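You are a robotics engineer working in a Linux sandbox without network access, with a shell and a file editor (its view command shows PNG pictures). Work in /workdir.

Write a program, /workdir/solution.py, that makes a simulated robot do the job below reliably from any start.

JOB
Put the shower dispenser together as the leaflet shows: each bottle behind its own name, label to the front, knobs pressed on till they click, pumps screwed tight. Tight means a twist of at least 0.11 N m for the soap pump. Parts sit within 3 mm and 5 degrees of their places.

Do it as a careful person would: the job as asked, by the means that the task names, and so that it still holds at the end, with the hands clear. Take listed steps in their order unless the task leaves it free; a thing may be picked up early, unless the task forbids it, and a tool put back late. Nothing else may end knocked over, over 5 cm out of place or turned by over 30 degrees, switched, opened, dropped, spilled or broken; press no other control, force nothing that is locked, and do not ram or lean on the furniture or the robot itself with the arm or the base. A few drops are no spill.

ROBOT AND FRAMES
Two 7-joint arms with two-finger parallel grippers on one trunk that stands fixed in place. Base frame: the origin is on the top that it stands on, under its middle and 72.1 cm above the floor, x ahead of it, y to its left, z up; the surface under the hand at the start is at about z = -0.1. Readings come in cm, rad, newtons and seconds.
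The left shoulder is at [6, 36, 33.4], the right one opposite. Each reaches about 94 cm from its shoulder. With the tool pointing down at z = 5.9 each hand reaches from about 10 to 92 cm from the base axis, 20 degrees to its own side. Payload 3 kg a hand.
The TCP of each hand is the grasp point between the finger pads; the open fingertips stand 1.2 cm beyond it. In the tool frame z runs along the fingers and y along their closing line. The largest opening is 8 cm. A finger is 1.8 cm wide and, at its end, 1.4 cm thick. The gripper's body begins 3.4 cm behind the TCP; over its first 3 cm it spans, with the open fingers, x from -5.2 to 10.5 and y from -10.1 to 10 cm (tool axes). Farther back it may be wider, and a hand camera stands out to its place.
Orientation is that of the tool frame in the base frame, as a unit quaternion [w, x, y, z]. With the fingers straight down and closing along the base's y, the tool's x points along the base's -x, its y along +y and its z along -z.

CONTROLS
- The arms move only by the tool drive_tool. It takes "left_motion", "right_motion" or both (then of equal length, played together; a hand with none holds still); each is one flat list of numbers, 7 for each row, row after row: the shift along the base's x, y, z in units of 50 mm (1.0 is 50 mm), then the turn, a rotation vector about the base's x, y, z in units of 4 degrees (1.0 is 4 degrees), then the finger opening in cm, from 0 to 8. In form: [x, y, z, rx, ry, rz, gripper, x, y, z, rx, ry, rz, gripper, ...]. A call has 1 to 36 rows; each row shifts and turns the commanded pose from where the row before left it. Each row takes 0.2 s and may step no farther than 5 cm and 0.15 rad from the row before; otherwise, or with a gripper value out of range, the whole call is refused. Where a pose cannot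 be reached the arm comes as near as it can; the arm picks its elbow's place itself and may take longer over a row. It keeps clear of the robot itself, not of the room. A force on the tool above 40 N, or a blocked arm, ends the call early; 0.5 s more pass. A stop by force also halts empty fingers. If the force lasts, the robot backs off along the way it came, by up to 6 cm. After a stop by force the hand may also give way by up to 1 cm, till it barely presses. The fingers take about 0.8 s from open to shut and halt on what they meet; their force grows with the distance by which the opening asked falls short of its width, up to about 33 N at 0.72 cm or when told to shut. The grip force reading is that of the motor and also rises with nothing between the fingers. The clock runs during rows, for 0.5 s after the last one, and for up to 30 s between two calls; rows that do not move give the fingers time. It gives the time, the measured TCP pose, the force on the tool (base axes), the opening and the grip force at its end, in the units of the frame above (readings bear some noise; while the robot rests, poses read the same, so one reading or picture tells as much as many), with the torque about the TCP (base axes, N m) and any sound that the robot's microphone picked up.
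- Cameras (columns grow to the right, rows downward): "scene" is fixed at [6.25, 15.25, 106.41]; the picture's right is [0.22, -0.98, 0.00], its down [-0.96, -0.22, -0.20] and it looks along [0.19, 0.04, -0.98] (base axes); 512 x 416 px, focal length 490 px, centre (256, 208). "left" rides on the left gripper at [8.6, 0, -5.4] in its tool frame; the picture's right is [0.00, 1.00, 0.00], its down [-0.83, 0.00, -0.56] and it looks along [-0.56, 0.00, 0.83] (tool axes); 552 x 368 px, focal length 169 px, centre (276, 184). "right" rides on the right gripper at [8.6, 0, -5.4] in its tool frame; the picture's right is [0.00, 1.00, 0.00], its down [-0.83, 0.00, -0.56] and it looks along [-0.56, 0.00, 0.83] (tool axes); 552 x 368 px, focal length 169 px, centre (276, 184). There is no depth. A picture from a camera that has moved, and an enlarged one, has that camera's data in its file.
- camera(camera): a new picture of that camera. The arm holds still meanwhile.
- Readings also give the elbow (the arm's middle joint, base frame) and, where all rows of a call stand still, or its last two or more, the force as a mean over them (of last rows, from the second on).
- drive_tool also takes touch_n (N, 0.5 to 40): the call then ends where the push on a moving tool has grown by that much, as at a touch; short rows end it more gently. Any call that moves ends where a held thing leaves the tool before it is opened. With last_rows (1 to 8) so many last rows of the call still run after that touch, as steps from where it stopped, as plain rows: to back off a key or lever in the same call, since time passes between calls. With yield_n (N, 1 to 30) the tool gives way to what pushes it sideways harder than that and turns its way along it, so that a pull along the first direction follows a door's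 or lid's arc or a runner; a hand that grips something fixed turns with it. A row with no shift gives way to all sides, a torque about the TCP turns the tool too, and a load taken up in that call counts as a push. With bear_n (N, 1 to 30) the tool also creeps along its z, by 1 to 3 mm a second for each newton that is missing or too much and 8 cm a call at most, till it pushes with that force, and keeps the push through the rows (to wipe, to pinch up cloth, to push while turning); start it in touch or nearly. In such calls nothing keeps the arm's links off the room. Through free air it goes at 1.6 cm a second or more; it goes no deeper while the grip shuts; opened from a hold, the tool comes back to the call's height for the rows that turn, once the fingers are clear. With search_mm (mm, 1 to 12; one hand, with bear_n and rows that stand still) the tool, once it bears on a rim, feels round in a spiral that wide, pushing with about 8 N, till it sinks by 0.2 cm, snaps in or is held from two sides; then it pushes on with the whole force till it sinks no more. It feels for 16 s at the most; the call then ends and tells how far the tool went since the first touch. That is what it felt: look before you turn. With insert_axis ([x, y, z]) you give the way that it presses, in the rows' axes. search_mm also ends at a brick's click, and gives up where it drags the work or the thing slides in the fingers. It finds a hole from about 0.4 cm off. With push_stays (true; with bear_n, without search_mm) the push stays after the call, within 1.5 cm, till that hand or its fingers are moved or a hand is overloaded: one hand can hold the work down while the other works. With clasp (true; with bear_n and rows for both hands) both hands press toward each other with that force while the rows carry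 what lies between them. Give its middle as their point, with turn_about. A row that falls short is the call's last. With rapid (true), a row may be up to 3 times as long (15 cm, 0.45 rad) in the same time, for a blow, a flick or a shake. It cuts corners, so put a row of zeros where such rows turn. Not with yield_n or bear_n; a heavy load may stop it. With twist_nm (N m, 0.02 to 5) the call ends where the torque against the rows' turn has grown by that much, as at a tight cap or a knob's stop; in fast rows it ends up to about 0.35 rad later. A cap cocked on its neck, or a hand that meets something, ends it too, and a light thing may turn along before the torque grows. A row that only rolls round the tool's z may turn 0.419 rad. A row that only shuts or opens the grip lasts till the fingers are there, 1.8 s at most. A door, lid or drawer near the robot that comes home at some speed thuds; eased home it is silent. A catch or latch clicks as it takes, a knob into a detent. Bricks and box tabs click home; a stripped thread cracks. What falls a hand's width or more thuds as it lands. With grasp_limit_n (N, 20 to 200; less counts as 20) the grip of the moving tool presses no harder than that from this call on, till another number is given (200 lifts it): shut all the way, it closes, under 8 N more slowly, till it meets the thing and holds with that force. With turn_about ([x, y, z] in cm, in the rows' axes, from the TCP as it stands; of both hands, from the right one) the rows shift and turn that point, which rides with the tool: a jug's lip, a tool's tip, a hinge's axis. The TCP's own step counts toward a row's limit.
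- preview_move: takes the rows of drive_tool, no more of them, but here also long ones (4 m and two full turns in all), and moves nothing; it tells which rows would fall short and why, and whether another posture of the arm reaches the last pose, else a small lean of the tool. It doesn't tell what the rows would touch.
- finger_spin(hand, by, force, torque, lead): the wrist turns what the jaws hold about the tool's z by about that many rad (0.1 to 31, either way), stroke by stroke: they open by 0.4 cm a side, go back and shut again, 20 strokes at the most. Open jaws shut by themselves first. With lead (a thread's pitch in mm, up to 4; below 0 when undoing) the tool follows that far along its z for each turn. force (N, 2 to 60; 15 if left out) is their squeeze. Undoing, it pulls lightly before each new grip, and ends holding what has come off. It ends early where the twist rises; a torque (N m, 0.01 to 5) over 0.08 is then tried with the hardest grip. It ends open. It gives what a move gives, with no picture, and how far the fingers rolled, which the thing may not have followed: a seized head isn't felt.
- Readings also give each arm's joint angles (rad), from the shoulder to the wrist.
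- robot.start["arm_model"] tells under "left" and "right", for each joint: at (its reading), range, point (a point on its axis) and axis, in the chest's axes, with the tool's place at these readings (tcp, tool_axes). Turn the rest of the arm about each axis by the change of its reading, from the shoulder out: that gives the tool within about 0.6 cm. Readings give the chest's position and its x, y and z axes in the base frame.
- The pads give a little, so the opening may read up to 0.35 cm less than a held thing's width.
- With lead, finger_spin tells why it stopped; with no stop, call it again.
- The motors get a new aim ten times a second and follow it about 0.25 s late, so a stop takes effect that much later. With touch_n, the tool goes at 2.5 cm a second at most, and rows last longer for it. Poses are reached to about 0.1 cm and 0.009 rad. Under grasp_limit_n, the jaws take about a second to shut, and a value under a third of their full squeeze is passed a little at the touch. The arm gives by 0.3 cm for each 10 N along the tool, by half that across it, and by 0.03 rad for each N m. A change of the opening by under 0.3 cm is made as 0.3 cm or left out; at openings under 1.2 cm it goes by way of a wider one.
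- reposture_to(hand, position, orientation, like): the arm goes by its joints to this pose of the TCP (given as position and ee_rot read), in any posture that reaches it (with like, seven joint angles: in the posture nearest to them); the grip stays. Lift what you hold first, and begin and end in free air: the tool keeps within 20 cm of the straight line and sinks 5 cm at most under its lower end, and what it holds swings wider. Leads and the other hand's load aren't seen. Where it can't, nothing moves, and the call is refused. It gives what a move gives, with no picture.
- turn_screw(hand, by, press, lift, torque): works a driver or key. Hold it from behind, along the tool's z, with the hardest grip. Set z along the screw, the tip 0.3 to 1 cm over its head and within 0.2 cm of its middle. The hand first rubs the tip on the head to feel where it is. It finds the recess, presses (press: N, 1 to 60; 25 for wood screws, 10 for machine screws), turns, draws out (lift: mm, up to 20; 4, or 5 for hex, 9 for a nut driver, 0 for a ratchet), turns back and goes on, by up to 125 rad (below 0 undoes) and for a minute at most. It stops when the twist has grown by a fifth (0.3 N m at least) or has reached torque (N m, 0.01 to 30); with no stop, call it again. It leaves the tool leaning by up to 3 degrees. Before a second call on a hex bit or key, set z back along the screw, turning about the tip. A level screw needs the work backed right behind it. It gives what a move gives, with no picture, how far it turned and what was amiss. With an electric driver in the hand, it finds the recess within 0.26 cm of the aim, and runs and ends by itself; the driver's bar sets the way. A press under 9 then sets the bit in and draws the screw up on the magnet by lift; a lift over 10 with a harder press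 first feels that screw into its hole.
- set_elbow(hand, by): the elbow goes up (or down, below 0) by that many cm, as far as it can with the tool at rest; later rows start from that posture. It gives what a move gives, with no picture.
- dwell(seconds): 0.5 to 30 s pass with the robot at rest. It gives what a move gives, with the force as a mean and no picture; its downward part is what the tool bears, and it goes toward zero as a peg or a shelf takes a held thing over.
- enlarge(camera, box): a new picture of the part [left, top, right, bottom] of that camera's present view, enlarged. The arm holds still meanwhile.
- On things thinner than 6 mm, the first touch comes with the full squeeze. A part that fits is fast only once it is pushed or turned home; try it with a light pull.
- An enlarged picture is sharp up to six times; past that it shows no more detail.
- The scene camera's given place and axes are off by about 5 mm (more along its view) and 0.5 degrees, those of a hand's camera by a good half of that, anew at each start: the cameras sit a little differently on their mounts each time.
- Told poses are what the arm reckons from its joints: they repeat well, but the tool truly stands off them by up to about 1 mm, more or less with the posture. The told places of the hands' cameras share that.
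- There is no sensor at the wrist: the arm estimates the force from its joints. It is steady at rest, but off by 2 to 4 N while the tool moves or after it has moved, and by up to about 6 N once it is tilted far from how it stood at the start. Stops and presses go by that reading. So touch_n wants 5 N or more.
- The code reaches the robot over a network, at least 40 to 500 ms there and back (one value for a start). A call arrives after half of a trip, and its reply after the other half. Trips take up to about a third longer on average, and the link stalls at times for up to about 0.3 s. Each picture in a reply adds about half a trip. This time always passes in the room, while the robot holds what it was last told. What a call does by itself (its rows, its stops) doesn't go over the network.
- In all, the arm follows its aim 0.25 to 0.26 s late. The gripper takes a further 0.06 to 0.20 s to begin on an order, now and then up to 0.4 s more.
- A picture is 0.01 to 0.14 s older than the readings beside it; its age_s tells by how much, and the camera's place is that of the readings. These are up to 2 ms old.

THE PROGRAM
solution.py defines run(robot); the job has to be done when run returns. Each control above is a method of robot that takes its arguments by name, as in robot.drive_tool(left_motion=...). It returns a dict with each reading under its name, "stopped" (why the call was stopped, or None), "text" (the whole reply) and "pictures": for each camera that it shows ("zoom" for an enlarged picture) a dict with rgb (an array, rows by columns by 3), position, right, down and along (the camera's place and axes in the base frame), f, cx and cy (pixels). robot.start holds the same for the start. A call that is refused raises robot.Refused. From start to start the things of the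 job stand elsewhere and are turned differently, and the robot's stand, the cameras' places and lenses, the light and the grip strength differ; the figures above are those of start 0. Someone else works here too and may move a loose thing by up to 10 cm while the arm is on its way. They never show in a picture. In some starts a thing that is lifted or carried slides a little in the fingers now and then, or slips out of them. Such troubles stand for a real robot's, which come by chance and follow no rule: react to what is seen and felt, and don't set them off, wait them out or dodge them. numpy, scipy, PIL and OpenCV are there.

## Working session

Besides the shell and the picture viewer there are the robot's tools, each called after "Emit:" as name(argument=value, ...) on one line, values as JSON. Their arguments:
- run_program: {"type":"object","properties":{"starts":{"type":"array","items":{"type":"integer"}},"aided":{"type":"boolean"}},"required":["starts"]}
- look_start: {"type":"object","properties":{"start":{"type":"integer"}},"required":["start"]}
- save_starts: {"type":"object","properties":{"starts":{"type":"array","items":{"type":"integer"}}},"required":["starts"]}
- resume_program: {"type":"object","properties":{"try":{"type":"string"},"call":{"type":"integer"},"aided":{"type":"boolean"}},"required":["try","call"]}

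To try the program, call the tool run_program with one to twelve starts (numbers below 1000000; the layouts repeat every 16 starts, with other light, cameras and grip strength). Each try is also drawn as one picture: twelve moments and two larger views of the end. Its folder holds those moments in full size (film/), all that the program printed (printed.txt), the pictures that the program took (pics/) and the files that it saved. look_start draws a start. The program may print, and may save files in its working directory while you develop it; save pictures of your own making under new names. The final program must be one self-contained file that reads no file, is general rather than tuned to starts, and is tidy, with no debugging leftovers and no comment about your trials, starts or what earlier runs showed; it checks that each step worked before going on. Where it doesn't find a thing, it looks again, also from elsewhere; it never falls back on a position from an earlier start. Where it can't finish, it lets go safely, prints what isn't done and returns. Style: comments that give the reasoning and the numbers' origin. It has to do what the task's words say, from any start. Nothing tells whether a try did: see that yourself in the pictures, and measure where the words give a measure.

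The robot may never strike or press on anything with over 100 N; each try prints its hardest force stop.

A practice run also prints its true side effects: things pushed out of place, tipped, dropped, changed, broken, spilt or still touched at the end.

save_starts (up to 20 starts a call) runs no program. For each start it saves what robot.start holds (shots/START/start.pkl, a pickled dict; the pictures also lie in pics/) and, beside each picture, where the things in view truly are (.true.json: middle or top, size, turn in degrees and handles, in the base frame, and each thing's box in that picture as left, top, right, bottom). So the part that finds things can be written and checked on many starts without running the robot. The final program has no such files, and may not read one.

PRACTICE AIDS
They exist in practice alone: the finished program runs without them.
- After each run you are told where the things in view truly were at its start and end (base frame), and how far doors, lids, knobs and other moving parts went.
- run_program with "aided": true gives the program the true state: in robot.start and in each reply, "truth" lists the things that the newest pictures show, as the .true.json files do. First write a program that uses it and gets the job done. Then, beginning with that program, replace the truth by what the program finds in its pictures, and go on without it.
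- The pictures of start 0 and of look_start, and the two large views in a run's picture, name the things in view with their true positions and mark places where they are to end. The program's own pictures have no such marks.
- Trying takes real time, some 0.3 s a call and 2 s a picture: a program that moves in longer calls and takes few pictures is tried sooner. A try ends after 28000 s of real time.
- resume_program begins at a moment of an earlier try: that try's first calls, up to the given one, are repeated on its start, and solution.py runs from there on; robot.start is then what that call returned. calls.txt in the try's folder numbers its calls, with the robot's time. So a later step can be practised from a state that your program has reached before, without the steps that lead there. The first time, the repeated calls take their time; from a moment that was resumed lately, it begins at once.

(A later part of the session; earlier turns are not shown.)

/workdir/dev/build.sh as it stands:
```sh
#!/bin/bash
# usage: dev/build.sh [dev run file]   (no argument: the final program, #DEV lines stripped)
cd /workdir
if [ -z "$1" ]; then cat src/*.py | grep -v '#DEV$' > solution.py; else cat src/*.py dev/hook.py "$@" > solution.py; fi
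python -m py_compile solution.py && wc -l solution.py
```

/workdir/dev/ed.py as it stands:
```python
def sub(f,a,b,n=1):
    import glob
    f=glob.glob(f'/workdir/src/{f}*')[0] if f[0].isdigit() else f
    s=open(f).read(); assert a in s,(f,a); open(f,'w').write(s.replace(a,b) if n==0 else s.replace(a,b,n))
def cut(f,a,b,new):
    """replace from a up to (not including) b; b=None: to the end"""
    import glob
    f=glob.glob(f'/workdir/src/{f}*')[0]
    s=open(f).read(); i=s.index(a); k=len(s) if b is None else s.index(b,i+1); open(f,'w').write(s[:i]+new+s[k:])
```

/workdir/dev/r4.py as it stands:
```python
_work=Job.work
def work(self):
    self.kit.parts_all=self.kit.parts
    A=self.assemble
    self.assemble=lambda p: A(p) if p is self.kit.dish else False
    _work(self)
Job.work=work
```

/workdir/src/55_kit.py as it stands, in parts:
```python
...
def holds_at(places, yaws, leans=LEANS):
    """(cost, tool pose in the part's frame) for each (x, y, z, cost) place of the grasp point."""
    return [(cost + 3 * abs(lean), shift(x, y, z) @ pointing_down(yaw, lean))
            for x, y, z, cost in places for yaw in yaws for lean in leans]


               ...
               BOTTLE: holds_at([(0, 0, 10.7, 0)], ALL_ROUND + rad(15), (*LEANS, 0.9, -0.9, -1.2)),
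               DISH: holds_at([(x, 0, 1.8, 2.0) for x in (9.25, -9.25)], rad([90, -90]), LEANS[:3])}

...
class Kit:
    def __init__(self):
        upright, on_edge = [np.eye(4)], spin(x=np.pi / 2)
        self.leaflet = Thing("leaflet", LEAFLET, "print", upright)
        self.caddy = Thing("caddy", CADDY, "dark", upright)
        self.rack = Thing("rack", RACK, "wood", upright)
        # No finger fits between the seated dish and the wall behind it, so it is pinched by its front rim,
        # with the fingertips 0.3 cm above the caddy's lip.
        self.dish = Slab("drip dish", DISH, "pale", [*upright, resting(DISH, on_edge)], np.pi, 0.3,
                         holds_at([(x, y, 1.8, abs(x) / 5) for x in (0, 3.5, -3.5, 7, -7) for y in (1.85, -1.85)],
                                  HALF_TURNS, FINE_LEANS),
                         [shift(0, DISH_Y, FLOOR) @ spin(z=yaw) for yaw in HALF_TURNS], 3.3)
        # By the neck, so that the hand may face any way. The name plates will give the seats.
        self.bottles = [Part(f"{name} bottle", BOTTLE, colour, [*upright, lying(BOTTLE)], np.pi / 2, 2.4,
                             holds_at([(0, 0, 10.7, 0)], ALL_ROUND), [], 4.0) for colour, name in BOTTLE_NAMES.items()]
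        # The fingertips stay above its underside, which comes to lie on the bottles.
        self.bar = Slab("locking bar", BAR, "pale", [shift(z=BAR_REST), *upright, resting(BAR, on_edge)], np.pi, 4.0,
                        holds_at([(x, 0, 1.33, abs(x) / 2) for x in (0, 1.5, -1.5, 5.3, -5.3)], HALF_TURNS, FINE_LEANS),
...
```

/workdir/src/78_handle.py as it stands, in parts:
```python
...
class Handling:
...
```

Emit:
run_program(starts=[23,28], aided=true)

```text
start 23: the program ran to its end; ended at 186 s after 97 calls; force stops 0; side effects: none; picture: runs/037_start23/film.png
truly, at the start (base frame, cm): dispenser caddy middle [33.5, -24.8, 5.3], turned -98.0 degrees; drip dish middle [17.9, -46.3, 0.1], turned -94.0 degrees; shampoo bottle middle [18.1, 6.4, 5.3], turned -72.0 degrees; conditioner bottle middle [14.1, 15.3, 5.3], turned -76.0 degrees; body wash bottle middle [13.9, -10.7, 5.3], turned -60.0 degrees; locking bar middle [36.3, 6.3, 0.6], turned -92.0 degrees; lock knob middle [28.1, -43.2, 0.3], turned -92.0 degrees; lock knob middle [24.5, -52.4, 0.3], turned -115.0 degrees; soap pump middle [34.6, -43.7, 6.6], turned -92.0 degrees; soap pump middle [34.4, -50.7, 6.6], turned -92.0 degrees; soap pump middle [34.2, -57.7, 6.6], turned -92.0 degrees; leaflet middle [58.3, -19.9, 12.6], turned -97.0 degrees
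truly, at the end (base frame, cm): dispenser caddy middle [33.5, -24.8, 5.3], turned -98.0 degrees; drip dish middle [30.7, -24.4, 0.9], turned 82.0 degrees; shampoo bottle middle [18.1, 6.4, 5.3], turned -72.0 degrees; conditioner bottle middle [14.1, 15.3, 5.3], turned -76.0 degrees; body wash bottle middle [13.9, -10.7, 5.3], turned -60.0 degrees; locking bar middle [36.3, 6.3, 0.6], turned -92.0 degrees; lock knob middle [28.1, -43.2, 0.3], turned -92.0 degrees; lock knob middle [24.5, -52.4, 0.3], turned -115.0 degrees; soap pump middle [34.6, -43.7, 6.6], turned -92.0 degrees; soap pump middle [34.4, -50.7, 6.6], turned -92.0 degrees; soap pump middle [34.2, -57.7, 6.6], turned -92.0 degrees; leaflet middle [58.3, -19.9, 12.6], turned -97.0 degrees
Not done: shampoo bottle, conditioner bottle, body wash bottle, locking bar, first knob, second knob, first pump, second pump, thi

start 28: the program ran to its end; ended at 218 s after 105 calls; force stops 0; side effects: none; picture: runs/037_start28/film.png
truly, at the start (base frame, cm): dispenser caddy middle [38.9, -13.1, 5.5], turned -110.0 degrees; drip dish middle [19.8, -33.3, 0.2], turned -58.0 degrees; shampoo bottle middle [18.7, 4.0, 5.4], turned -109.0 degrees; conditioner bottle middle [35.6, 21.9, 5.4], turned -112.0 degrees; body wash bottle middle [29.0, 9.6, 5.4], turned -81.0 degrees; locking bar middle [43.1, 14.1, 0.8], turned -87.0 degrees; lock knob middle [29.3, -32.0, 0.5], turned -92.0 degrees; lock knob middle [23.5, -45.7, 0.5], turned -107.0 degrees; soap pump middle [42.8, -36.4, 6.7], turned -90.0 degrees; soap pump middle [42.8, -43.4, 6.7], turned -90.0 degrees; soap pump middle [42.9, -50.4, 6.7], turned -90.0 degrees; leaflet middle [66.3, -13.4, 12.7], turned -87.0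 degrees
truly, at the end (base frame, cm): dispenser caddy middle [38.9, -13.1, 5.5], turned -110.0 degrees; drip dish middle [36.2, -12.1, 1.0], turned 70.0 degrees; shampoo bottle middle [18.7, 4.0, 5.4], turned -109.0 degrees; conditioner bottle middle [35.6, 21.9, 5.4], turned -112.0 degrees; body wash bottle middle [29.0, 9.6, 5.4], turned -81.0 degrees; locking bar middle [43.1, 14.1, 0.8], turned -87.0 degrees; lock knob middle [29.3, -32.0, 0.5], turned -92.0 degrees; lock knob middle [23.5, -45.7, 0.5], turned -107.0 degrees; soap pump middle [42.8, -36.4, 6.7], turned -90.0 degrees; soap pump middle [42.8, -43.4, 6.7], turned -90.0 degrees; soap pump middle [42.9, -50.4, 6.7], turned -90.0 degrees; leaflet middle [66.3, -13.4, 12.7], turned -87.0 degrees
drip dish: the drip dish has slid in the fingers, so its way is planned anew
Not done: shampoo bottle, conditioner bottle, body wash bottle, locking bar, first knob, second knob, first pump, second pump, thi
```

```bash
cd /workdir && for s in 23 28; do sed -n '/checkpoint 0/,$p' runs/037_start$s/log.txt | cut -c1-170; done
```

```text
checkpoint 0 call 40
take drip dish right 6.87 [-7.00 -1.85 1.80 yaw 180.0 tilt 180.0] [-1.35  0.34  0.08  2.83 -2.19  0.03 -0.59]
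   legs 3 drift [ 0.07 -0.   -0.06  0.    0.02 -0.01 -0.  ]
find drip dish 0.51 [17.89 -46.39 -0.51 yaw 86.3 tilt 0.0]
   width 0.2
   grip [-0.04 -0.07  0.01] [ 0.45 -0.59 -0.41] 0.77
   legs 3 drift [ 0.25  0.22 -0.19 -0.04  0.26  0.21 -0.16] [ 2.03  0.23 -1.07  2.91  1.08  0.23  1.62]
   caddy [0.07 0.12 0.00 yaw -0.0 tilt 0.0] 0.77 [0.07 0.12 0.00 yaw -0.0 tilt 0.0] 0.77
   grip [ 0.   -0.    0.01] [-0.29  2.03 -0.04] 0.75
   lowered [-0.04 -0.11 -0.05 yaw -0.1 tilt 0.2] [0.4 0.3 0.9] False
   felt [0.35 -0.06 0.82 yaw -0.1 tilt 0.2] [-1.8 -0.5 -1.4] True [([30.7, -24.9, 1.6], 1, [0.7, 2.5])]
   lowered [0.38 -0.11 0.06 yaw -0.2 tilt 0.3] [ 1.3  0.9 -1.1] True
   felt [-0.25 -0.05 -0.02 yaw -0.1 tilt 0.4] [-0.4 -0.9 -0.4] True [([30.7, -24.3, 1.1], 1, [0.1, 2.1])]
   lowered [-0.18 -0.09 -0.01 yaw -0.1 tilt 0.4] [ 0.  -0.7  1.3] True
   caddy [-0.09 -0.15 -0.00 yaw -0.1 tilt 0.0] 0.74 [-0.09 -0.15 -0.00 yaw -0.1 tilt 0.0] 0.74
   seat drip dish [-0.03 -0.11 -0.00 yaw -0.1 tilt 0.0] 0.73 [-0.26 -0.23 0.81 yaw 1.6 tilt 7.8] 0.72
checkpoint 1 call 95
Not done: shampoo bottle, conditioner bottle, body wash bottle, locking bar, first knob, second knob, first pump, second pump, third pump
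cpu 28.805417385
checkpoint 0 call 37
take drip dish left 4.64 [-7.00 -1.85 1.80 yaw 180.0 tilt 180.0] [ 1.32  1.16 -0.    1.06 -0.    0.93 -2.84]
   preview left hand would fall short: row 5, 6, 7, 8, 9, 10, 11, 12, 13, 14, 15, 16, 17, 18, 19 (row 5: the arm would meet the other arm; short by 2.7 cm and 0.0 rad; an
take drip dish left 4.8 [-7.00 -1.85 1.80 yaw -0.0 tilt 180.0] [ 1.32  1.16 -0.    1.06 -0.    0.93  0.3 ]
   preview left hand would fall short: row 4, 5, 6, 7, 8, 9, 10, 11, 12, 21, 22, 23, 24 (row 4: the arm would meet the other arm; short by 1.0 cm and 0.017 rad; another p
take drip dish right 6.78 [-7.00 -1.85 1.80 yaw -0.0 tilt 180.0] [ 0.4   0.32 -0.16  2.87  2.34  0.07 -1.08]
   preview right hand would fall short: row 8 (row 8: the arm would meet the robot's body; short by 1.0 cm and 0.035 rad; another posture of the arm reaches the last pose
take drip dish right 7.29 [-7.00 -1.85 1.80 yaw 180.0 tilt 180.0] [-0.64  0.32  0.16  2.87 -2.34  0.07 -0.27]
   legs 4 drift [-0.05  0.    0.03  0.01  0.05  0.01 -0.07]
find drip dish 0.57 [19.77 -33.33 -0.45 yaw 122.1 tilt 0.0]
   width 0.23
   grip [-0.05 -0.1   0.01] [ 0.6   6.19 -0.15] 0.77
   legs 2 drift [-0.01 -0.    0.01 -0.   -0.01  0.01  0.  ] [ 0.82  0.87  0.03  1.59  0.04  0.59 -0.42]
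   station [53.50 24.50 -0.45 yaw 70.4 tilt 0.0]
   grip [ 0.15 -0.01  0.03] [ -0.34 -13.54   0.09] 0.76
drip dish: the drip dish has slid in the fingers, so its way is planned anew
TROUBLE at call 75
checkpoint t75 call 75
   legs 2 drift [ 0.01  0.   -0.01  0.   -0.   -0.01 -0.  ] [ 0.34  0.3   0.35  2.65 -0.32  0.11 -3.38]
   caddy [0.08 0.12 0.03 yaw 0.0 tilt 0.0] 0.77 [0.08 0.12 0.03 yaw 0.0 tilt 0.0] 0.77
   grip [ 0.02  0.01 -0.01] [-0.2  -0.39 -0.19] 0.75
   lowered [-0.03 -0.05 0.01 yaw -0.0 tilt 0.1] [0.2 0.1 2.1] False
   felt [0.32 -0.09 0.82 yaw -0.0 tilt 0.1] [-2.   0.   0.9] True [([36.1, -12.6, 1.8], 0, [1.0, 2.6])]
   lowered [0.31 -0.17 0.10 yaw -0.0 tilt 0.1] [0.  0.3 2.7] True
   felt [-0.25 -0.14 0.02 yaw -0.0 tilt 0.3] [-0.9 -1.   2.4] True [([36.2, -12.1, 1.2], 1, [0.3, 2.2])]
   lowered [-0.22 -0.11 0.02 yaw -0.0 tilt 0.3] [-0.3  0.3  2. ] True
   caddy [-0.01 -0.11 0.00 yaw 0.0 tilt 0.0] 0.73 [-0.01 -0.11 0.00 yaw 0.0 tilt 0.0] 0.73
   seat drip dish [0.01 -0.07 -0.01 yaw -0.1 tilt 0.0] 0.66 [0.03 -0.25 0.95 yaw -1.9 tilt 6.1] 0.71
checkpoint 1 call 103
Not done: shampoo bottle, conditioner bottle, body wash bottle, locking bar, first knob, second knob, first pump, second pump, third pump
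cpu 26.065153833
```

```bash
cd /workdir/dev && cp r4.py r5.py && cat >> r5.py <<'EOF'
_picks=Handling.picks
def picks(self,part,cornered=False):
    if getattr(self,'once',0) or cornered: return _picks(self,part,cornered)
    self.once=1
    return [p for p in _picks(self,part,True) if abs(p[2][0,3])>9]
Handling.picks=picks
EOF
cd ..; dev/build.sh dev/r5.py
```

```text
2859 solution.py
```

Emit:
run_program(starts=[44,55], aided=true)

```text
start 44: the program ran to its end; ended at 212 s after 104 calls; force stops 0; side effects: none; picture: runs/038_start44/film.png
truly, at the start (base frame, cm): dispenser caddy middle [38.9, -13.1, 5.8], turned -110.0 degrees; drip dish middle [19.8, -33.3, 0.6], turned -58.0 degrees; shampoo bottle middle [18.7, 4.0, 5.8], turned -109.0 degrees; conditioner bottle middle [35.6, 21.9, 5.8], turned -112.0 degrees; body wash bottle middle [29.0, 9.6, 5.8], turned -81.0 degrees; locking bar middle [43.1, 14.1, 1.1], turned -87.0 degrees; lock knob middle [29.3, -32.0, 0.8], turned -92.0 degrees; lock knob middle [23.5, -45.7, 0.8], turned -107.0 degrees; soap pump middle [42.8, -36.4, 7.1], turned -90.0 degrees; soap pump middle [42.8, -43.4, 7.1], turned -90.0 degrees; soap pump middle [42.9, -50.4, 7.1], turned -90.0 degrees; leaflet middle [66.3, -13.4, 13.1], turned -87.0 degrees
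truly, at the end (base frame, cm): dispenser caddy middle [38.9, -13.1, 5.8], turned -110.0 degrees; drip dish middle [36.2, -12.2, 1.4], turned 71.0 degrees; shampoo bottle middle [18.7, 4.0, 5.8], turned -109.0 degrees; conditioner bottle middle [35.6, 21.9, 5.8], turned -112.0 degrees; body wash bottle middle [29.0, 9.6, 5.8], turned -81.0 degrees; locking bar middle [43.1, 14.1, 1.1], turned -87.0 degrees; lock knob middle [29.3, -32.0, 0.8], turned -92.0 degrees; lock knob middle [23.5, -45.7, 0.8], turned -107.0 degrees; soap pump middle [42.8, -36.4, 7.1], turned -90.0 degrees; soap pump middle [42.8, -43.4, 7.1], turned -90.0 degrees; soap pump middle [42.9, -50.4, 7.1], turned -90.0 degrees; leaflet middle [66.3, -13.4, 13.1], turned -87.0 degrees
Not done: shampoo bottle, conditioner bottle, body wash bottle, locking bar, first knob, second knob, first pump, second pump, thi

start 55: the program ran to its end; ended at 235 s after 113 calls; force stops 0; side effects: none; picture: runs/038_start55/film.png
truly, at the start (base frame, cm): dispenser caddy middle [33.5, -24.8, 5.1], turned -98.0 degrees; drip dish middle [17.9, -46.3, -0.2], turned -94.0 degrees; shampoo bottle middle [18.1, 6.4, 5.0], turned -72.0 degrees; conditioner bottle middle [14.1, 15.3, 5.0], turned -76.0 degrees; body wash bottle middle [13.9, -10.7, 5.0], turned -60.0 degrees; locking bar middle [36.3, 6.3, 0.4], turned -92.0 degrees; lock knob middle [28.1, -43.2, 0.1], turned -92.0 degrees; lock knob middle [24.5, -52.4, 0.1], turned -115.0 degrees; soap pump middle [34.6, -43.7, 6.3], turned -92.0 degrees; soap pump middle [34.4, -50.7, 6.3], turned -92.0 degrees; soap pump middle [34.2, -57.7, 6.3], turned -92.0 degrees; leaflet middle [58.3, -19.9, 12.4], turned -97.0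 degrees
truly, at the end (base frame, cm): dispenser caddy middle [33.5, -24.8, 5.1], turned -98.0 degrees; drip dish middle [30.8, -24.4, 0.6], turned 82.0 degrees; shampoo bottle middle [18.1, 6.4, 5.0], turned -72.0 degrees; conditioner bottle middle [14.1, 15.3, 5.0], turned -76.0 degrees; body wash bottle middle [13.9, -10.7, 5.0], turned -60.0 degrees; locking bar middle [36.3, 6.3, 0.4], turned -92.0 degrees; lock knob middle [28.1, -43.2, 0.1], turned -92.0 degrees; lock knob middle [24.5, -52.4, 0.1], turned -115.0 degrees; soap pump middle [34.6, -43.7, 6.3], turned -92.0 degrees; soap pump middle [34.4, -50.7, 6.3], turned -92.0 degrees; soap pump middle [34.2, -57.7, 6.3], turned -92.0 degrees; leaflet middle [58.3, -19.9, 12.4], turned -97.0 degrees
Not done: shampoo bottle, conditioner bottle, body wash bottle, locking bar, first knob, second knob, first pump, second pump, thi
```

```bash
cd /workdir && for s in 44 55; do sed -n '/checkpoint 0/,$p' runs/038_start$s/log.txt | cut -c1-170; done
```

```text
checkpoint 0 call 35
RELAY
take drip dish left 4.91 [-9.25 0.00 1.80 yaw 90.0 tilt 162.8] [ 1.36  1.25 -0.14  0.9   0.52  0.96  1.58]
   legs 2 drift [-0.13 -0.01  0.25  0.03 -0.28 -0.06  0.1 ]
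find drip dish 0.65 [19.68 -33.33 -0.11 yaw 121.9 tilt 0.0]
   width 0.22
   legs 2 drift [-0.01  0.    0.01 -0.   -0.02 -0.    0.02] [ 0.41  0.51 -0.15  2.21 -0.15  0.68 -0.47]
   station [61.50 31.50 -0.10 yaw 40.4 tilt 0.0]
   lowered [-0.00 -0.07 0.08 yaw -0.0 tilt 0.5] [1.1 0.4 1.4] True
take drip dish left 0.64 [0.00 -1.85 1.80 yaw 180.0 tilt 180.0] [ 0.1   0.62  0.    2.1  -0.    0.41  0.81]
   legs 2 drift [ 0.02  0.   -0.01 -0.    0.03 -0.   -0.02]
find drip dish 0.74 [61.63 31.32 -0.11 yaw 40.3 tilt 0.0]
   width 0.22
   grip [0.03 0.06 0.02] [-0.19 -0.44  0.38] 0.81
   legs 2 drift [-0.05  0.    0.04 -0.   -0.05  0.    0.03] [ 1.04  0.47 -0.01  2.19 -0.02  0.48 -0.86]
   caddy [-0.00 0.17 -0.02 yaw -0.0 tilt 0.0] 0.77 [-0.01 0.16 -0.02 yaw -0.2 tilt 0.0] 0.77
   grip [-0.02 -0.03  0.01] [ 0.13  0.34 -0.22] 0.74
   lowered [-0.06 0.05 0.06 yaw 0.4 tilt 0.5] [-1.2 -0.1 -0.2] False
   felt [-0.42 -0.03 0.82 yaw 0.3 tilt 0.4] [-1.8  1.3 -0.4] True [([36.4, -11.9, 2.2], 1, [1.3, 3.0])]
   lowered [-0.41 -0.07 0.30 yaw 0.4 tilt 0.6] [-1.   0.2  1. ] True
   felt [0.01 -0.10 0.24 yaw 0.3 tilt 0.2] [-0.5 -0.3 -0.5] True [([36.2, -12.2, 1.6], 1, [0.7, 2.5])]
   lowered [0.00 -0.10 0.01 yaw 0.3 tilt 0.3] [ 0.3 -1.6 -0.6] True
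   caddy [-0.00 -0.20 -0.01 yaw 0.1 tilt 0.0] 0.72 [-0.00 -0.20 -0.01 yaw 0.1 tilt 0.0] 0.72
   seat drip dish [0.00 -0.06 -0.00 yaw 0.0 tilt 0.0] 0.71 [-0.21 -0.18 0.78 yaw 1.3 tilt 7.8] 0.75
checkpoint 1 call 104
Not done: shampoo bottle, conditioner bottle, body wash bottle, locking bar, first knob, second knob, first pump, second pump, third pump
cpu 32.663321375
checkpoint 0 call 38
RELAY
take drip dish right 5.61 [-9.25 0.00 1.80 yaw -90.0 tilt 180.0] [-0.64  0.35 -0.08  2.81  2.17  0.03  0.32]
find drip dish 0.53 [17.86 -46.06 -0.81 yaw 86.5 tilt 0.0]
   legs 3 drift [ 0.1  -0.01 -0.08  0.01 -0.04  0.02  0.06]
find drip dish 0.68 [17.92 -46.27 -0.77 yaw 86.5 tilt 0.0]
   width 0.22
   legs 2 drift [-0.    0.    0.   -0.   -0.01  0.    0.  ] [0.92 0.85 0.   1.62 0.   0.68 0.01]
   station [54.97 12.59 -0.81 yaw -38.2 tilt 0.0]
   lowered [-0.03 0.07 0.02 yaw 0.1 tilt 0.1] [-0.6 -0.6  1.8] True
take drip dish left 0.87 [0.00 -1.85 1.80 yaw 180.0 tilt 180.0] [ 0.48  0.59 -0.    2.21 -0.    0.34 -0.19]
   legs 2 drift [ 0.    0.   -0.    0.   -0.01 -0.    0.01]
find drip dish 0.66 [54.91 12.85 -0.82 yaw 142.0 tilt 0.0]
   width 0.22
   grip [-0.05 -0.01  0.06] [0.52 0.7  0.04] 0.7
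   legs 2 drift [-0.   -0.    0.01 -0.   -0.01  0.    0.  ] [ 1.21  0.67 -0.    1.85 -0.    0.6  -0.5 ]
   caddy [0.04 0.17 -0.01 yaw -0.0 tilt 0.0] 0.72 [0.03 0.18 -0.01 yaw -0.2 tilt 0.0] 0.73
   grip [ 0.03 -0.   -0.  ] [-0.41 -0.47 -0.15] 0.76
   lowered [0.01 0.06 0.00 yaw -0.1 tilt 0.2] [-1.2 -1.   0.8] False
   felt [0.41 -0.01 0.81 yaw 0.0 tilt 0.2] [-0.7  0.1  0. ] True [([30.7, -24.8, 1.5], 0, [0.7, 2.3])]
   lowered [0.40 -0.06 0.19 yaw -0.1 tilt 0.4] [-0.4 -0.8  1.2] True
   felt [-0.08 -0.09 0.21 yaw -0.1 tilt 0.3] [ 1.3 -1.3 -0.2] True [([30.7, -24.3, 0.9], 1, [0.0, 1.8])]
   lowered [-0.01 -0.01 -0.07 yaw 0.1 tilt 0.6] [0.6 0.4 0.7] True
   caddy [-0.09 -0.11 -0.01 yaw -0.2 tilt 0.0] 0.75 [-0.09 -0.11 -0.01 yaw -0.2 tilt 0.0] 0.75
   seat drip dish [-0.05 -0.05 0.00 yaw 0.1 tilt 0.0] 0.74 [-0.33 -0.36 1.02 yaw 2.2 tilt 6.4] 0.75
checkpoint 1 call 113
Not done: shampoo bottle, conditioner bottle, body wash bottle, locking bar, first knob, second knob, first pump, second pump, third pump
cpu 30.557467507
```

```bash
cd /workdir/dev && python - <<'EOF'
from ed import *
sub('55','holds_at([(x, y, 1.8, abs(x) / 5) for','holds_at([(x, y, 1.8, x * x / 16) for')
sub('55','''        # with the fingertips 0.3 cm above the caddy's lip.''','''        # with the fingertips just above the caddy's lip. Held far from its middle it tends to droop.''')
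sub('55','(x, 0, 1.8, 2.0) for x in (9.25','(x, 0, 1.8, 1.5) for x in (9.25')
EOF
cd ..
grep -B14 -A14 "no hand can get" runs/035_start24/log.txt | cut -c1-190; echo ======; sed -n '/checkpoint 5/,/checkpoint 7/p' runs/035_start41/log.txt | grep -v press | cut -c1-170
```

```text
   grip [-0.03 -0.01 -0.02] [-0.03 -1.21  0.  ] 0.86
   lowered [-0.07 0.05 0.23 yaw 0.1 tilt 0.3] [-0.5  0.8  0.3] True
   press [ 47.22 -25.43  12.37] [-0.7  0.7 -0.1] 
   press [ 47.22 -25.43  12.36] [-1.5  4.4  3.2] 
   press [ 47.22 -25.43  12.35] [-2.2  2.6  4.1] 
   press [ 47.22 -25.43  12.33] [-0.4  0.7  5.3] 
   press [ 47.23 -25.44  12.34] [-0.8  1.7  7.3] 
   press [ 47.23 -25.44  12.31] [-0.7  2.3  8.3] 
   press [ 47.23 -25.43  12.31] [-1.6  3.2 10.6] 
   press [ 47.23 -25.41  12.21] [-0.7  0.6 11.3] heard: snap
   eased [ 47.23 -25.41  12.21] [ 2.4 -1.1  5.8] heard: snap
   caddy [-0.06 -0.07 0.02 yaw -0.2 tilt 0.0] 0.73 [-0.06 -0.07 0.02 yaw -0.2 tilt 0.0] 0.73
   seat first knob [0.02 0.07 0.00 yaw 0.0 tilt 0.0] 0.85 [0.03 0.08 -0.01 yaw 0.0 tilt 0.1] 0.85
checkpoint 6 call 303
second knob: no hand can get at the second knob
TROUBLE at call 303
checkpoint t303 call 303
seek second knob 0.58 [33.02 -47.68 1.04 yaw 25.2 tilt 90.0]
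checkpoint x321 call 321
      trial [33.39 -47.48 1.06 yaw 13.9 tilt 80.2] 0.25 0.0
      trial [32.37 -47.35 0.12 yaw -32.6 tilt 28.1] 0.62 0.51
      trial [32.17 -47.45 0.23 yaw -59.0 tilt 35.1] 0.57 0.47
      trial [33.16 -47.25 0.95 yaw 61.0 tilt 93.1] 0.39 0.32
      trial [33.27 -47.07 1.10 yaw 70.1 tilt 97.5] 0.39 0.31
      trial [32.49 -47.74 0.46 yaw -35.1 tilt 55.1] 0.5 0.4
      trial [32.82 -47.56 0.75 yaw 30.0 tilt 90.5] 0.46 0.37
      trial [32.48 -47.82 0.91 yaw 5.9 tilt 85.2] 0.48 0.39
      trial [31.94 -47.46 0.29 yaw -56.3 tilt 53.1] 0.51 0.44
      trial [34.76 -46.71 1.56 yaw 37.0 tilt 93.8] 0.21 0.0
======
checkpoint 5 call 274
take first knob right 4.47 [-0.15 -0.48 1.65 yaw -108.0 tilt 154.2] [-0.81  0.63  0.6   2.76 -0.66 -0.18 -0.94]
   legs 2 drift [ 0.    0.   -0.02 -0.02 -0.1   0.01  0.09]
find first knob 0.77 [42.84 -26.83 0.04 yaw -8.2 tilt 0.0]
   width 1.8
   grip [ 0.22 -0.05 -0.07] [-0.17 -3.01  0.  ] 0.74
   legs 2 drift [-0.05 -0.    0.05 -0.    0.    0.   -0.  ] [ 1.08 -0.   -0.01  2.58  0.1   0.96 -3.01]
   caddy [0.03 0.01 -0.01 yaw 0.0 tilt 0.0] 0.68 [0.03 0.01 -0.01 yaw 0.1 tilt 0.0] 0.69
   grip [ 0.55 -0.01 -0.26] [ 0.39 -4.53 -0.  ] 0.7
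first knob: the first knob has slid in the fingers, so its way is planned anew
TROUBLE at call 299
checkpoint t299 call 299
   legs 2 drift [-0.01  0.    0.01 -0.    0.   -0.    0.  ] [ 1.12 -0.13 -0.09  2.77  0.46  0.68 -2.32]
   caddy [0.02 0.03 0.03 yaw 0.0 tilt 0.0] 0.71 [0.02 0.04 0.02 yaw 0.2 tilt 0.0] 0.71
   grip [-0.63  0.02  0.36] [-0.33  6.9   0.  ] 0.84
first knob: the first knob has slid in the fingers, so its way is planned anew
TROUBLE at call 307
checkpoint t307 call 307
   legs 2 drift [ 0.02  0.   -0.02 -0.   -0.    0.    0.  ] [ 0.45 -0.15 -0.14  2.78  0.49  0.81 -2.51]
   caddy [-0.10 -0.06 0.02 yaw -0.0 tilt 0.0] 0.68 [-0.09 -0.07 0.02 yaw 0.0 tilt 0.0] 0.68
   grip [-0.07  0.01  0.05] [-0.07  0.58 -0.  ] 0.86
   lowered [-0.07 -0.14 0.21 yaw -0.1 tilt 0.5] [ 1.7 -1.2  2.4] True
   eased [ 35.69 -21.71  12.34] [ 4.2 -2.9  1.5] heard: snap
   caddy [0.06 0.00 -0.02 yaw -0.0 tilt 0.0] 0.71 [0.06 0.00 -0.02 yaw -0.0 tilt 0.0] 0.71
   seat first knob [0.04 -0.02 0.00 yaw 0.0 tilt 0.0] 0.66 [0.06 -0.01 -0.03 yaw 0.0 tilt 0.8] 0.66
checkpoint 6 call 333
take second knob right 0.57 [0.00 0.00 1.50 yaw -140.0 tilt 180.0] [ 0.03  0.36 -0.    2.73  0.    0.05 -0.65]
   legs 2 drift [ 0.01  0.   -0.01  0.    0.02 -0.   -0.01]
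find second knob 0.83 [43.74 -34.74 0.03 yaw -6.6 tilt 0.0]
   width 1.76
   grip [ 0.07 -0.05 -0.05] [ 0.66 -0.14 -0.  ] 0.86
   legs 2 drift [-0.01  0.    0.01 -0.    0.01 -0.   -0.01] [ 1.05 -0.18  0.06  2.85  0.03  0.48 -1.32]
   caddy [0.04 0.07 0.04 yaw -0.0 tilt 0.0] 0.67 [0.04 0.04 0.05 yaw -0.3 tilt 0.0] 0.68
   grip [-0.04 -0.04  0.  ] [-0.04 -0.89  0.  ] 0.85
   lowered [0.02 -0.04 0.28 yaw -0.0 tilt 0.2] [-0.5 -0.5  1.2] True
   eased [22.18 -4.17 12.2 ] [0.5 4.1 1.2] heard: snap
   caddy [0.00 -0.03 -0.00 yaw 0.1 tilt 0.0] 0.71 [0.00 -0.03 -0.00 yaw 0.1 tilt 0.0] 0.71
   seat second knob [0.09 -0.02 0.00 yaw 0.0 tilt 0.0] 0.82 [-0.07 0.04 0.14 yaw 0.0 tilt 1.3] 0.83
checkpoint 7 call 377
```

```bash
cd /workdir; grep -v "trial\|label\|   press\|turned\|^find\|ripple" runs/035_start42/log.txt | sed -n '/checkpoint 1 /,/checkpoint 7/p' | cut -c1-150
```

```text
checkpoint 1 call 106
take shampoo bottle right 0.09 [0.00 0.00 10.70 yaw -120.0 tilt 180.0] [ 1.29  0.22  0.    2.48 -0.    0.44  1.18]
   legs 2 drift [-0.04 -0.    0.03  0.    0.   -0.   -0.  ]
   width 2.38
shampoo bottle: the shampoo bottle slipped out of the fingers
TROUBLE at call 124
checkpoint t124 call 124
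seek shampoo bottle 0.63 [19.16 9.80 -0.27 yaw 39.6 tilt 0.0]
checkpoint x146 call 146
examined shampoo bottle 0.67 [19.14 9.80 -0.34 yaw 129.1 tilt 0.0]
take shampoo bottle right 0.11 [0.00 0.00 10.70 yaw 90.0 tilt 180.0] [ 1.32  0.22 -0.02  2.48  0.01  0.44 -2.54]
   legs 2 drift [-0.09 -0.    0.08  0.   -0.03 -0.    0.02]
   width 2.22
shampoo bottle: the shampoo bottle slipped out of the fingers
TROUBLE at call 161
checkpoint t161 call 161
seek shampoo bottle 0.53 [19.43 9.44 2.34 yaw 21.8 tilt 90.0]
checkpoint x181 call 181
examined shampoo bottle 0.63 [19.42 9.34 2.28 yaw 140.4 tilt 90.1]
RELAY
take shampoo bottle right 10.3 [-0.00 -1.40 4.00 yaw -90.0 tilt 99.8] [1.08 0.47 0.12 2.29 0.15 0.5  0.67]
   legs 2 drift [ 0.08 -0.   -0.08 -0.    0.05  0.   -0.04]
   confirm [19.40 9.35 2.40 yaw -68.7 tilt 90.4] 0.85
   width 5.2
   grip [-0.09 -0.06  0.08] [-0.19  0.87 -0.06] 0.8
   legs 2 drift [-0.2   0.01  0.18  0.   -0.12  0.    0.09] [ 1.34  0.35 -0.01  2.35 -0.04  0.58 -0.09]
   station [17.27 6.74 2.35 yaw -6.2 tilt 90.0]
   grip [ 0.06  0.   -0.06] [ 0.34 -0.65 -0.09] 0.83
   lowered [-0.01 -0.02 -0.02 yaw 0.1 tilt 0.1] [-1.3  0.1  0.8] True
seek shampoo bottle 0.5 [17.30 6.63 2.34 yaw 83.4 tilt 90.0]
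checkpoint x237 call 237
examined shampoo bottle 0.62 [17.25 6.69 2.09 yaw 61.2 tilt 89.7]
RELAY
take shampoo bottle right 2.05 [-0.00 -1.40 6.50 yaw 90.0 tilt 117.0] [ 1.36  0.61 -0.01  1.98 -0.05  1.01 -3.21]
   legs 2 drift [-0.06  0.01  0.06 -0.01 -0.04  0.01  0.03]
   confirm [17.20 6.76 2.35 yaw -6.6 tilt 90.1] 0.77
   width 5.2
   grip [ 0.   -0.04  0.09] [-0.34  0.29 -0.11] 0.83
shampoo bottle: the shampoo bottle slipped out of the fingers
TROUBLE at call 260
checkpoint t260 call 260
seek shampoo bottle 0.83 [47.90 -79.78 2.35 yaw -18.6 tilt 90.0]
checkpoint x280 call 280
examined shampoo bottle 0.74 [47.97 -79.75 2.31 yaw -105.1 tilt 90.0]
RELAY
take shampoo bottle right 4.88 [1.40 0.00 6.50 yaw 180.0 tilt 99.8] [-1.    0.87  0.3   1.55 -0.36  0.94 -3.36]
   legs 2 drift [-0.01  0.    0.01  0.   -0.01 -0.    0.  ]
   confirm [47.98 -79.82 2.31 yaw -165.5 tilt 89.7] 0.74
   width 5.2
   grip [-0.01  0.04  0.02] [-0.09 -0.35  0.2 ] 0.79
shampoo bottle: stopped (right hand): the arm was blocked (hand on something outside); the commanded pose is now the measured one
TROUBLE at call 298
checkpoint t298 call 298
shampoo bottle: stopped (right hand): the arm was blocked; the commanded pose is now the measured one
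TROUBLE at call 299
checkpoint t299 call 299
   legs 2 drift [ 0.04 -0.02 -0.04 -0.    0.03  0.01 -0.02] [-1.47  0.92  0.74  1.83  0.48  1.53  0.76]
   station [50.81 -57.12 -0.25 yaw -96.2 tilt 0.0]
   grip [ 0.03 -0.01  0.01] [ 0.02  0.07 -0.13] 0.8
   lowered [-0.06 0.01 -0.10 yaw 0.0 tilt 0.3] [-1.   0.4 -0.4] True
take shampoo bottle right 0.32 [0.00 0.00 10.70 yaw -90.0 tilt 180.0] [-0.44  0.26 -0.    2.42 -0.    0.46 -0.33]
   legs 2 drift [ 0.    0.   -0.   -0.    0.    0.01 -0.  ]
   width 2.22
   grip [-0.14  0.05  0.02] [-0.05  0.46 -0.29] 0.82
shampoo bottle: the shampoo bottle slipped out of the fingers
TROUBLE at call 329
checkpoint t329 call 329
seek shampoo bottle 0.7 [48.19 -61.24 2.35 yaw -87.4 tilt 90.0]
checkpoint x347 call 347
examined shampoo bottle 0.77 [48.14 -61.23 2.28 yaw -25.5 tilt 90.3]
RELAY
take shampoo bottle right 0.93 [1.40 0.00 6.50 yaw -0.0 tilt 134.2] [-0.92  0.76  0.14  1.77  0.4   1.26  0.47]
   legs 2 drift [ 0.04 -0.01 -0.05  0.    0.03  0.01 -0.02]
   confirm [48.14 -61.31 2.28 yaw 61.1 tilt 89.3] 0.83
   width 5.2
   grip [-0.07 -0.05  0.1 ] [-0.18  1.31 -0.17] 0.84
   legs 2 drift [-0.01  0.    0.01  0.   -0.01 -0.    0.01] [-0.94  0.6   0.37  1.81  0.23  1.47 -2.65]
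   station [50.81 -57.12 -0.25 yaw -66.2 tilt 0.0]
   grip [-0.03  0.01  0.03] [ 0.09 -0.5   0.39] 0.81
   lowered [0.11 -0.09 -0.07 yaw -0.3 tilt 0.3] [-0.5  1.5  0.6] True
take shampoo bottle right 0.13 [0.00 0.00 10.70 yaw -90.0 tilt 180.0] [-0.44  0.26  0.    2.42 -0.    0.46  0.7 ]
   legs 2 drift [ 0.02  0.   -0.01 -0.01  0.01  0.01 -0.  ]
   width 2.22
   grip [-0.11 -0.02  0.03] [-0.19  0.62  0.64] 0.82
   legs 2 drift [-0.02 -0.    0.03  0.   -0.   -0.    0.01] [ 0.43 -0.15  0.17  2.77  0.04  0.51  0.14]
   caddy [0.04 -0.03 0.00 yaw 0.0 tilt 0.0] 0.65 [0.05 -0.03 0.00 yaw 0.1 tilt 0.0] 0.65
   grip [ 0.07 -0.    0.  ] [-0.17  0.04 -1.36] 0.82
   lowered [-0.03 -0.03 -0.11 yaw -0.2 tilt 0.4] [-0.7  1.   0.3] True
   caddy [0.01 0.04 -0.00 yaw 0.1 tilt 0.0] 0.68 [0.01 0.04 -0.00 yaw 0.1 tilt 0.0] 0.68
   seat shampoo bottle [-0.00 -0.07 -0.00 yaw -1.4 tilt 0.0] 0.82 [0.03 -0.18 -0.05 yaw -1.4 tilt 0.9] 0.83
checkpoint 2 call 420
take conditioner bottle right 0.18 [0.00 0.00 10.70 yaw -90.0 tilt 180.0] [ 1.09  0.37 -0.07  2.24  0.05  0.54  1.41]
   legs 2 drift [-0.04 -0.    0.04 -0.   -0.02 -0.    0.01]
   width 2.22
   grip [-0.05 -0.    0.06] [-0.07  0.33 -0.26] 0.8
   legs 2 drift [-0.    0.    0.    0.    0.01 -0.   -0.01] [ 0.42 -0.16  0.    2.77 -0.    0.52  0.01]
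   caddy [-0.00 -0.06 -0.04 yaw -0.0 tilt 0.0] 0.65 [-0.00 -0.06 -0.04 yaw -0.1 tilt 0.0] 0.65
   grip [ 0.04 -0.01 -0.02] [0.12 0.14 0.38] 0.84
   lowered [-0.02 0.05 -0.02 yaw -0.2 tilt 0.1] [-1.5 -0.2  0.9] True
   caddy [-0.01 0.04 0.01 yaw -0.0 tilt 0.0] 0.68 [-0.01 0.04 0.01 yaw -0.0 tilt 0.0] 0.68
   seat conditioner bottle [0.01 0.01 0.01 yaw -0.4 tilt 0.0] 0.8 [0.03 -0.05 0.03 yaw -0.5 tilt 0.2] 0.8
checkpoint 3 call 457
take body wash bottle left 0.14 [0.00 0.00 10.70 yaw -90.0 tilt 180.0] [ 1.23  0.25 -0.    2.43 -0.    0.46  0.89]
   legs 2 drift [-0.02 -0.    0.02  0.    0.   -0.   -0.01]
   width 2.22
   grip [-0.17  0.07  0.06] [-0.01  0.51 -0.82] 0.83
   legs 2 drift [-0.  0.  0. -0. -0.  0. -0.] [ 1.03  0.76 -0.01  1.39 -0.01  0.99  1.44]
   caddy [0.07 -0.10 -0.03 yaw -0.1 tilt 0.0] 0.68 [0.07 -0.10 -0.03 yaw -0.1 tilt 0.0] 0.68
   grip [ 0.09 -0.02 -0.07] [ 0.15 -0.07 -0.13] 0.84
   lowered [0.00 0.02 -0.04 yaw 0.0 tilt 0.1] [-1.3  0.3  0.6] True
   caddy [-0.05 -0.00 -0.03 yaw -0.0 tilt 0.0] 0.71 [-0.05 -0.00 -0.03 yaw -0.0 tilt 0.0] 0.7
   seat body wash bottle [0.02 -0.01 -0.00 yaw -0.8 tilt 0.0] 0.81 [0.02 -0.13 -0.05 yaw -1.0 tilt 0.8] 0.83
checkpoint 4 call 494
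take locking bar left 0.41 [0.00 0.00 1.33 yaw -0.0 tilt 180.0] [ 0.62  0.42 -0.    2.53 -0.    0.19 -1.04]
   legs 2 drift [-0.01 -0.    0.01  0.   -0.01 -0.    0.01]
   width 3.94
   grip [-0.02  0.11  0.09] [-0.88  0.24  0.09] 0.83
   legs 2 drift [-0.04 -0.    0.04  0.01 -0.03 -0.01  0.02] [ 1.01  0.57  0.01  1.75  0.01  0.82 -0.16]
   caddy [0.03 0.11 -0.01 yaw -0.0 tilt 0.0] 0.76 [0.02 0.10 -0.01 yaw -0.2 tilt 0.0] 0.78
   grip [ 0.01  0.02 -0.01] [0.14 0.15 0.04] 0.83
   lowered [-0.03 0.04 0.03 yaw -0.0 tilt 0.3] [ 0.1 -1.6  1.7] True
   caddy [-0.01 -0.04 -0.01 yaw 0.0 tilt 0.0] 0.71 [-0.01 -0.04 -0.01 yaw 0.0 tilt 0.0] 0.71
   seat locking bar [-0.02 0.02 0.01 yaw -0.1 tilt 0.0] 0.8 [-0.02 0.03 0.04 yaw -0.1 tilt 0.5] 0.81
checkpoint 5 call 530
take first knob left 1.74 [0.00 0.00 1.50 yaw 130.0 tilt 162.8] [ 1.31  1.06 -0.09  1.35 -0.09  0.46  0.5 ]
   legs 2 drift [-0.01 -0.    0.01  0.   -0.01 -0.01  0.  ]
   width 1.81
   grip [0.02 0.05 0.07] [-0.08 -1.45  0.  ] 0.8
   legs 2 drift [ 0.02  0.   -0.02 -0.    0.01 -0.   -0.01] [ 0.99  0.27 -0.    2.37 -0.    0.23  0.01]
   caddy [0.11 0.05 -0.02 yaw -0.0 tilt 0.0] 0.71 [0.11 0.00 -0.02 yaw -0.3 tilt 0.0] 0.72
   grip [ 0.21  0.01 -0.18] [-0.27 -1.46 -0.  ] 0.79
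   lowered [-0.07 -0.04 1.58 yaw 0.4 tilt 0.2] [-0.6  0.3 -0.2] True
   FELT [-0.38 0.16 1.53 yaw 0.1 tilt 0.4]
first knob: the knob did not find its pin
TROUBLE at call 558
checkpoint t558 call 558
   legs 2 drift [-0.03  0.01  0.04 -0.   -0.04  0.    0.02] [ 0.92  0.83  0.13  1.38  0.04  0.73 -0.54]
   caddy [-0.09 -0.09 0.03 yaw 0.0 tilt 0.0] 0.68 [-0.09 -0.10 0.03 yaw 0.1 tilt 0.0] 0.68
   grip [-0.36 -0.    0.29] [ 0.06 10.76  0.  ] 0.85
first knob: the first knob has slid in the fingers, so its way is planned anew
TROUBLE at call 567
checkpoint t567 call 567
   legs 2 drift [-0.04  0.    0.04  0.   -0.02 -0.    0.02] [ 0.87  0.49  0.06  1.84  0.17  1.2  -2.76]
   caddy [0.05 0.00 -0.00 yaw -0.0 tilt 0.0] 0.77 [0.05 -0.00 -0.01 yaw -0.1 tilt 0.0] 0.77
   grip [ 0.05  0.01 -0.04] [ 0.24  0.22 -0.  ] 0.8
   lowered [-0.07 0.05 0.19 yaw 0.2 tilt 0.1] [ 0.8 -0.2  1.2] True
   eased [ 37.11 -10.68  11.89] [ 3.5 -2.9  4.7] heard: snap
   caddy [-0.09 0.08 -0.02 yaw 0.1 tilt 0.0] 0.68 [-0.09 0.07 -0.02 yaw 0.1 tilt 0.0] 0.68
   seat first knob [-0.12 0.03 0.00 yaw -0.0 tilt 0.0] 0.75 [-0.05 -0.02 0.09 yaw -0.0 tilt 0.6] 0.73
checkpoint 6 call 593
take second knob right 3.56 [0.00 0.00 1.50 yaw 160.0 tilt 180.0] [ 0.14  0.34 -0.17  2.83  1.93  0.06 -1.64]
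   legs 3 drift [ 0.02 -0.   -0.02 -0.    0.01  0.01 -0.02]
   width 1.78
   grip [ 0.03 -0.12  0.03] [ 0.59 -0.73  0.  ] 0.85
   legs 2 drift [-0.01 -0.    0.01  0.    0.01 -0.   -0.01] [ 0.14 -0.06  0.    2.71 -0.02  0.5  -0.95]
   caddy [0.00 -0.03 0.02 yaw -0.0 tilt 0.0] 0.7 [0.00 -0.03 0.02 yaw -0.1 tilt 0.0] 0.7
   grip [-0.02 -0.    0.01] [-0.38 -0.57 -0.  ] 0.8
   lowered [0.02 -0.02 0.24 yaw 0.2 tilt 0.2] [-0.5  0.   0.7] True
   eased [ 45.57 -30.25  11.94] [ 4.3 -1.9  2.8] heard: snap
   caddy [-0.02 -0.03 0.03 yaw -0.1 tilt 0.0] 0.68 [-0.02 -0.03 0.03 yaw -0.1 tilt 0.0] 0.68
   seat second knob [0.07 -0.02 -0.00 yaw -0.0 tilt 0.0] 0.79 [-0.78 0.30 1.27 yaw -0.0 tilt 2.7] 0.35
checkpoint 7 call 635
```

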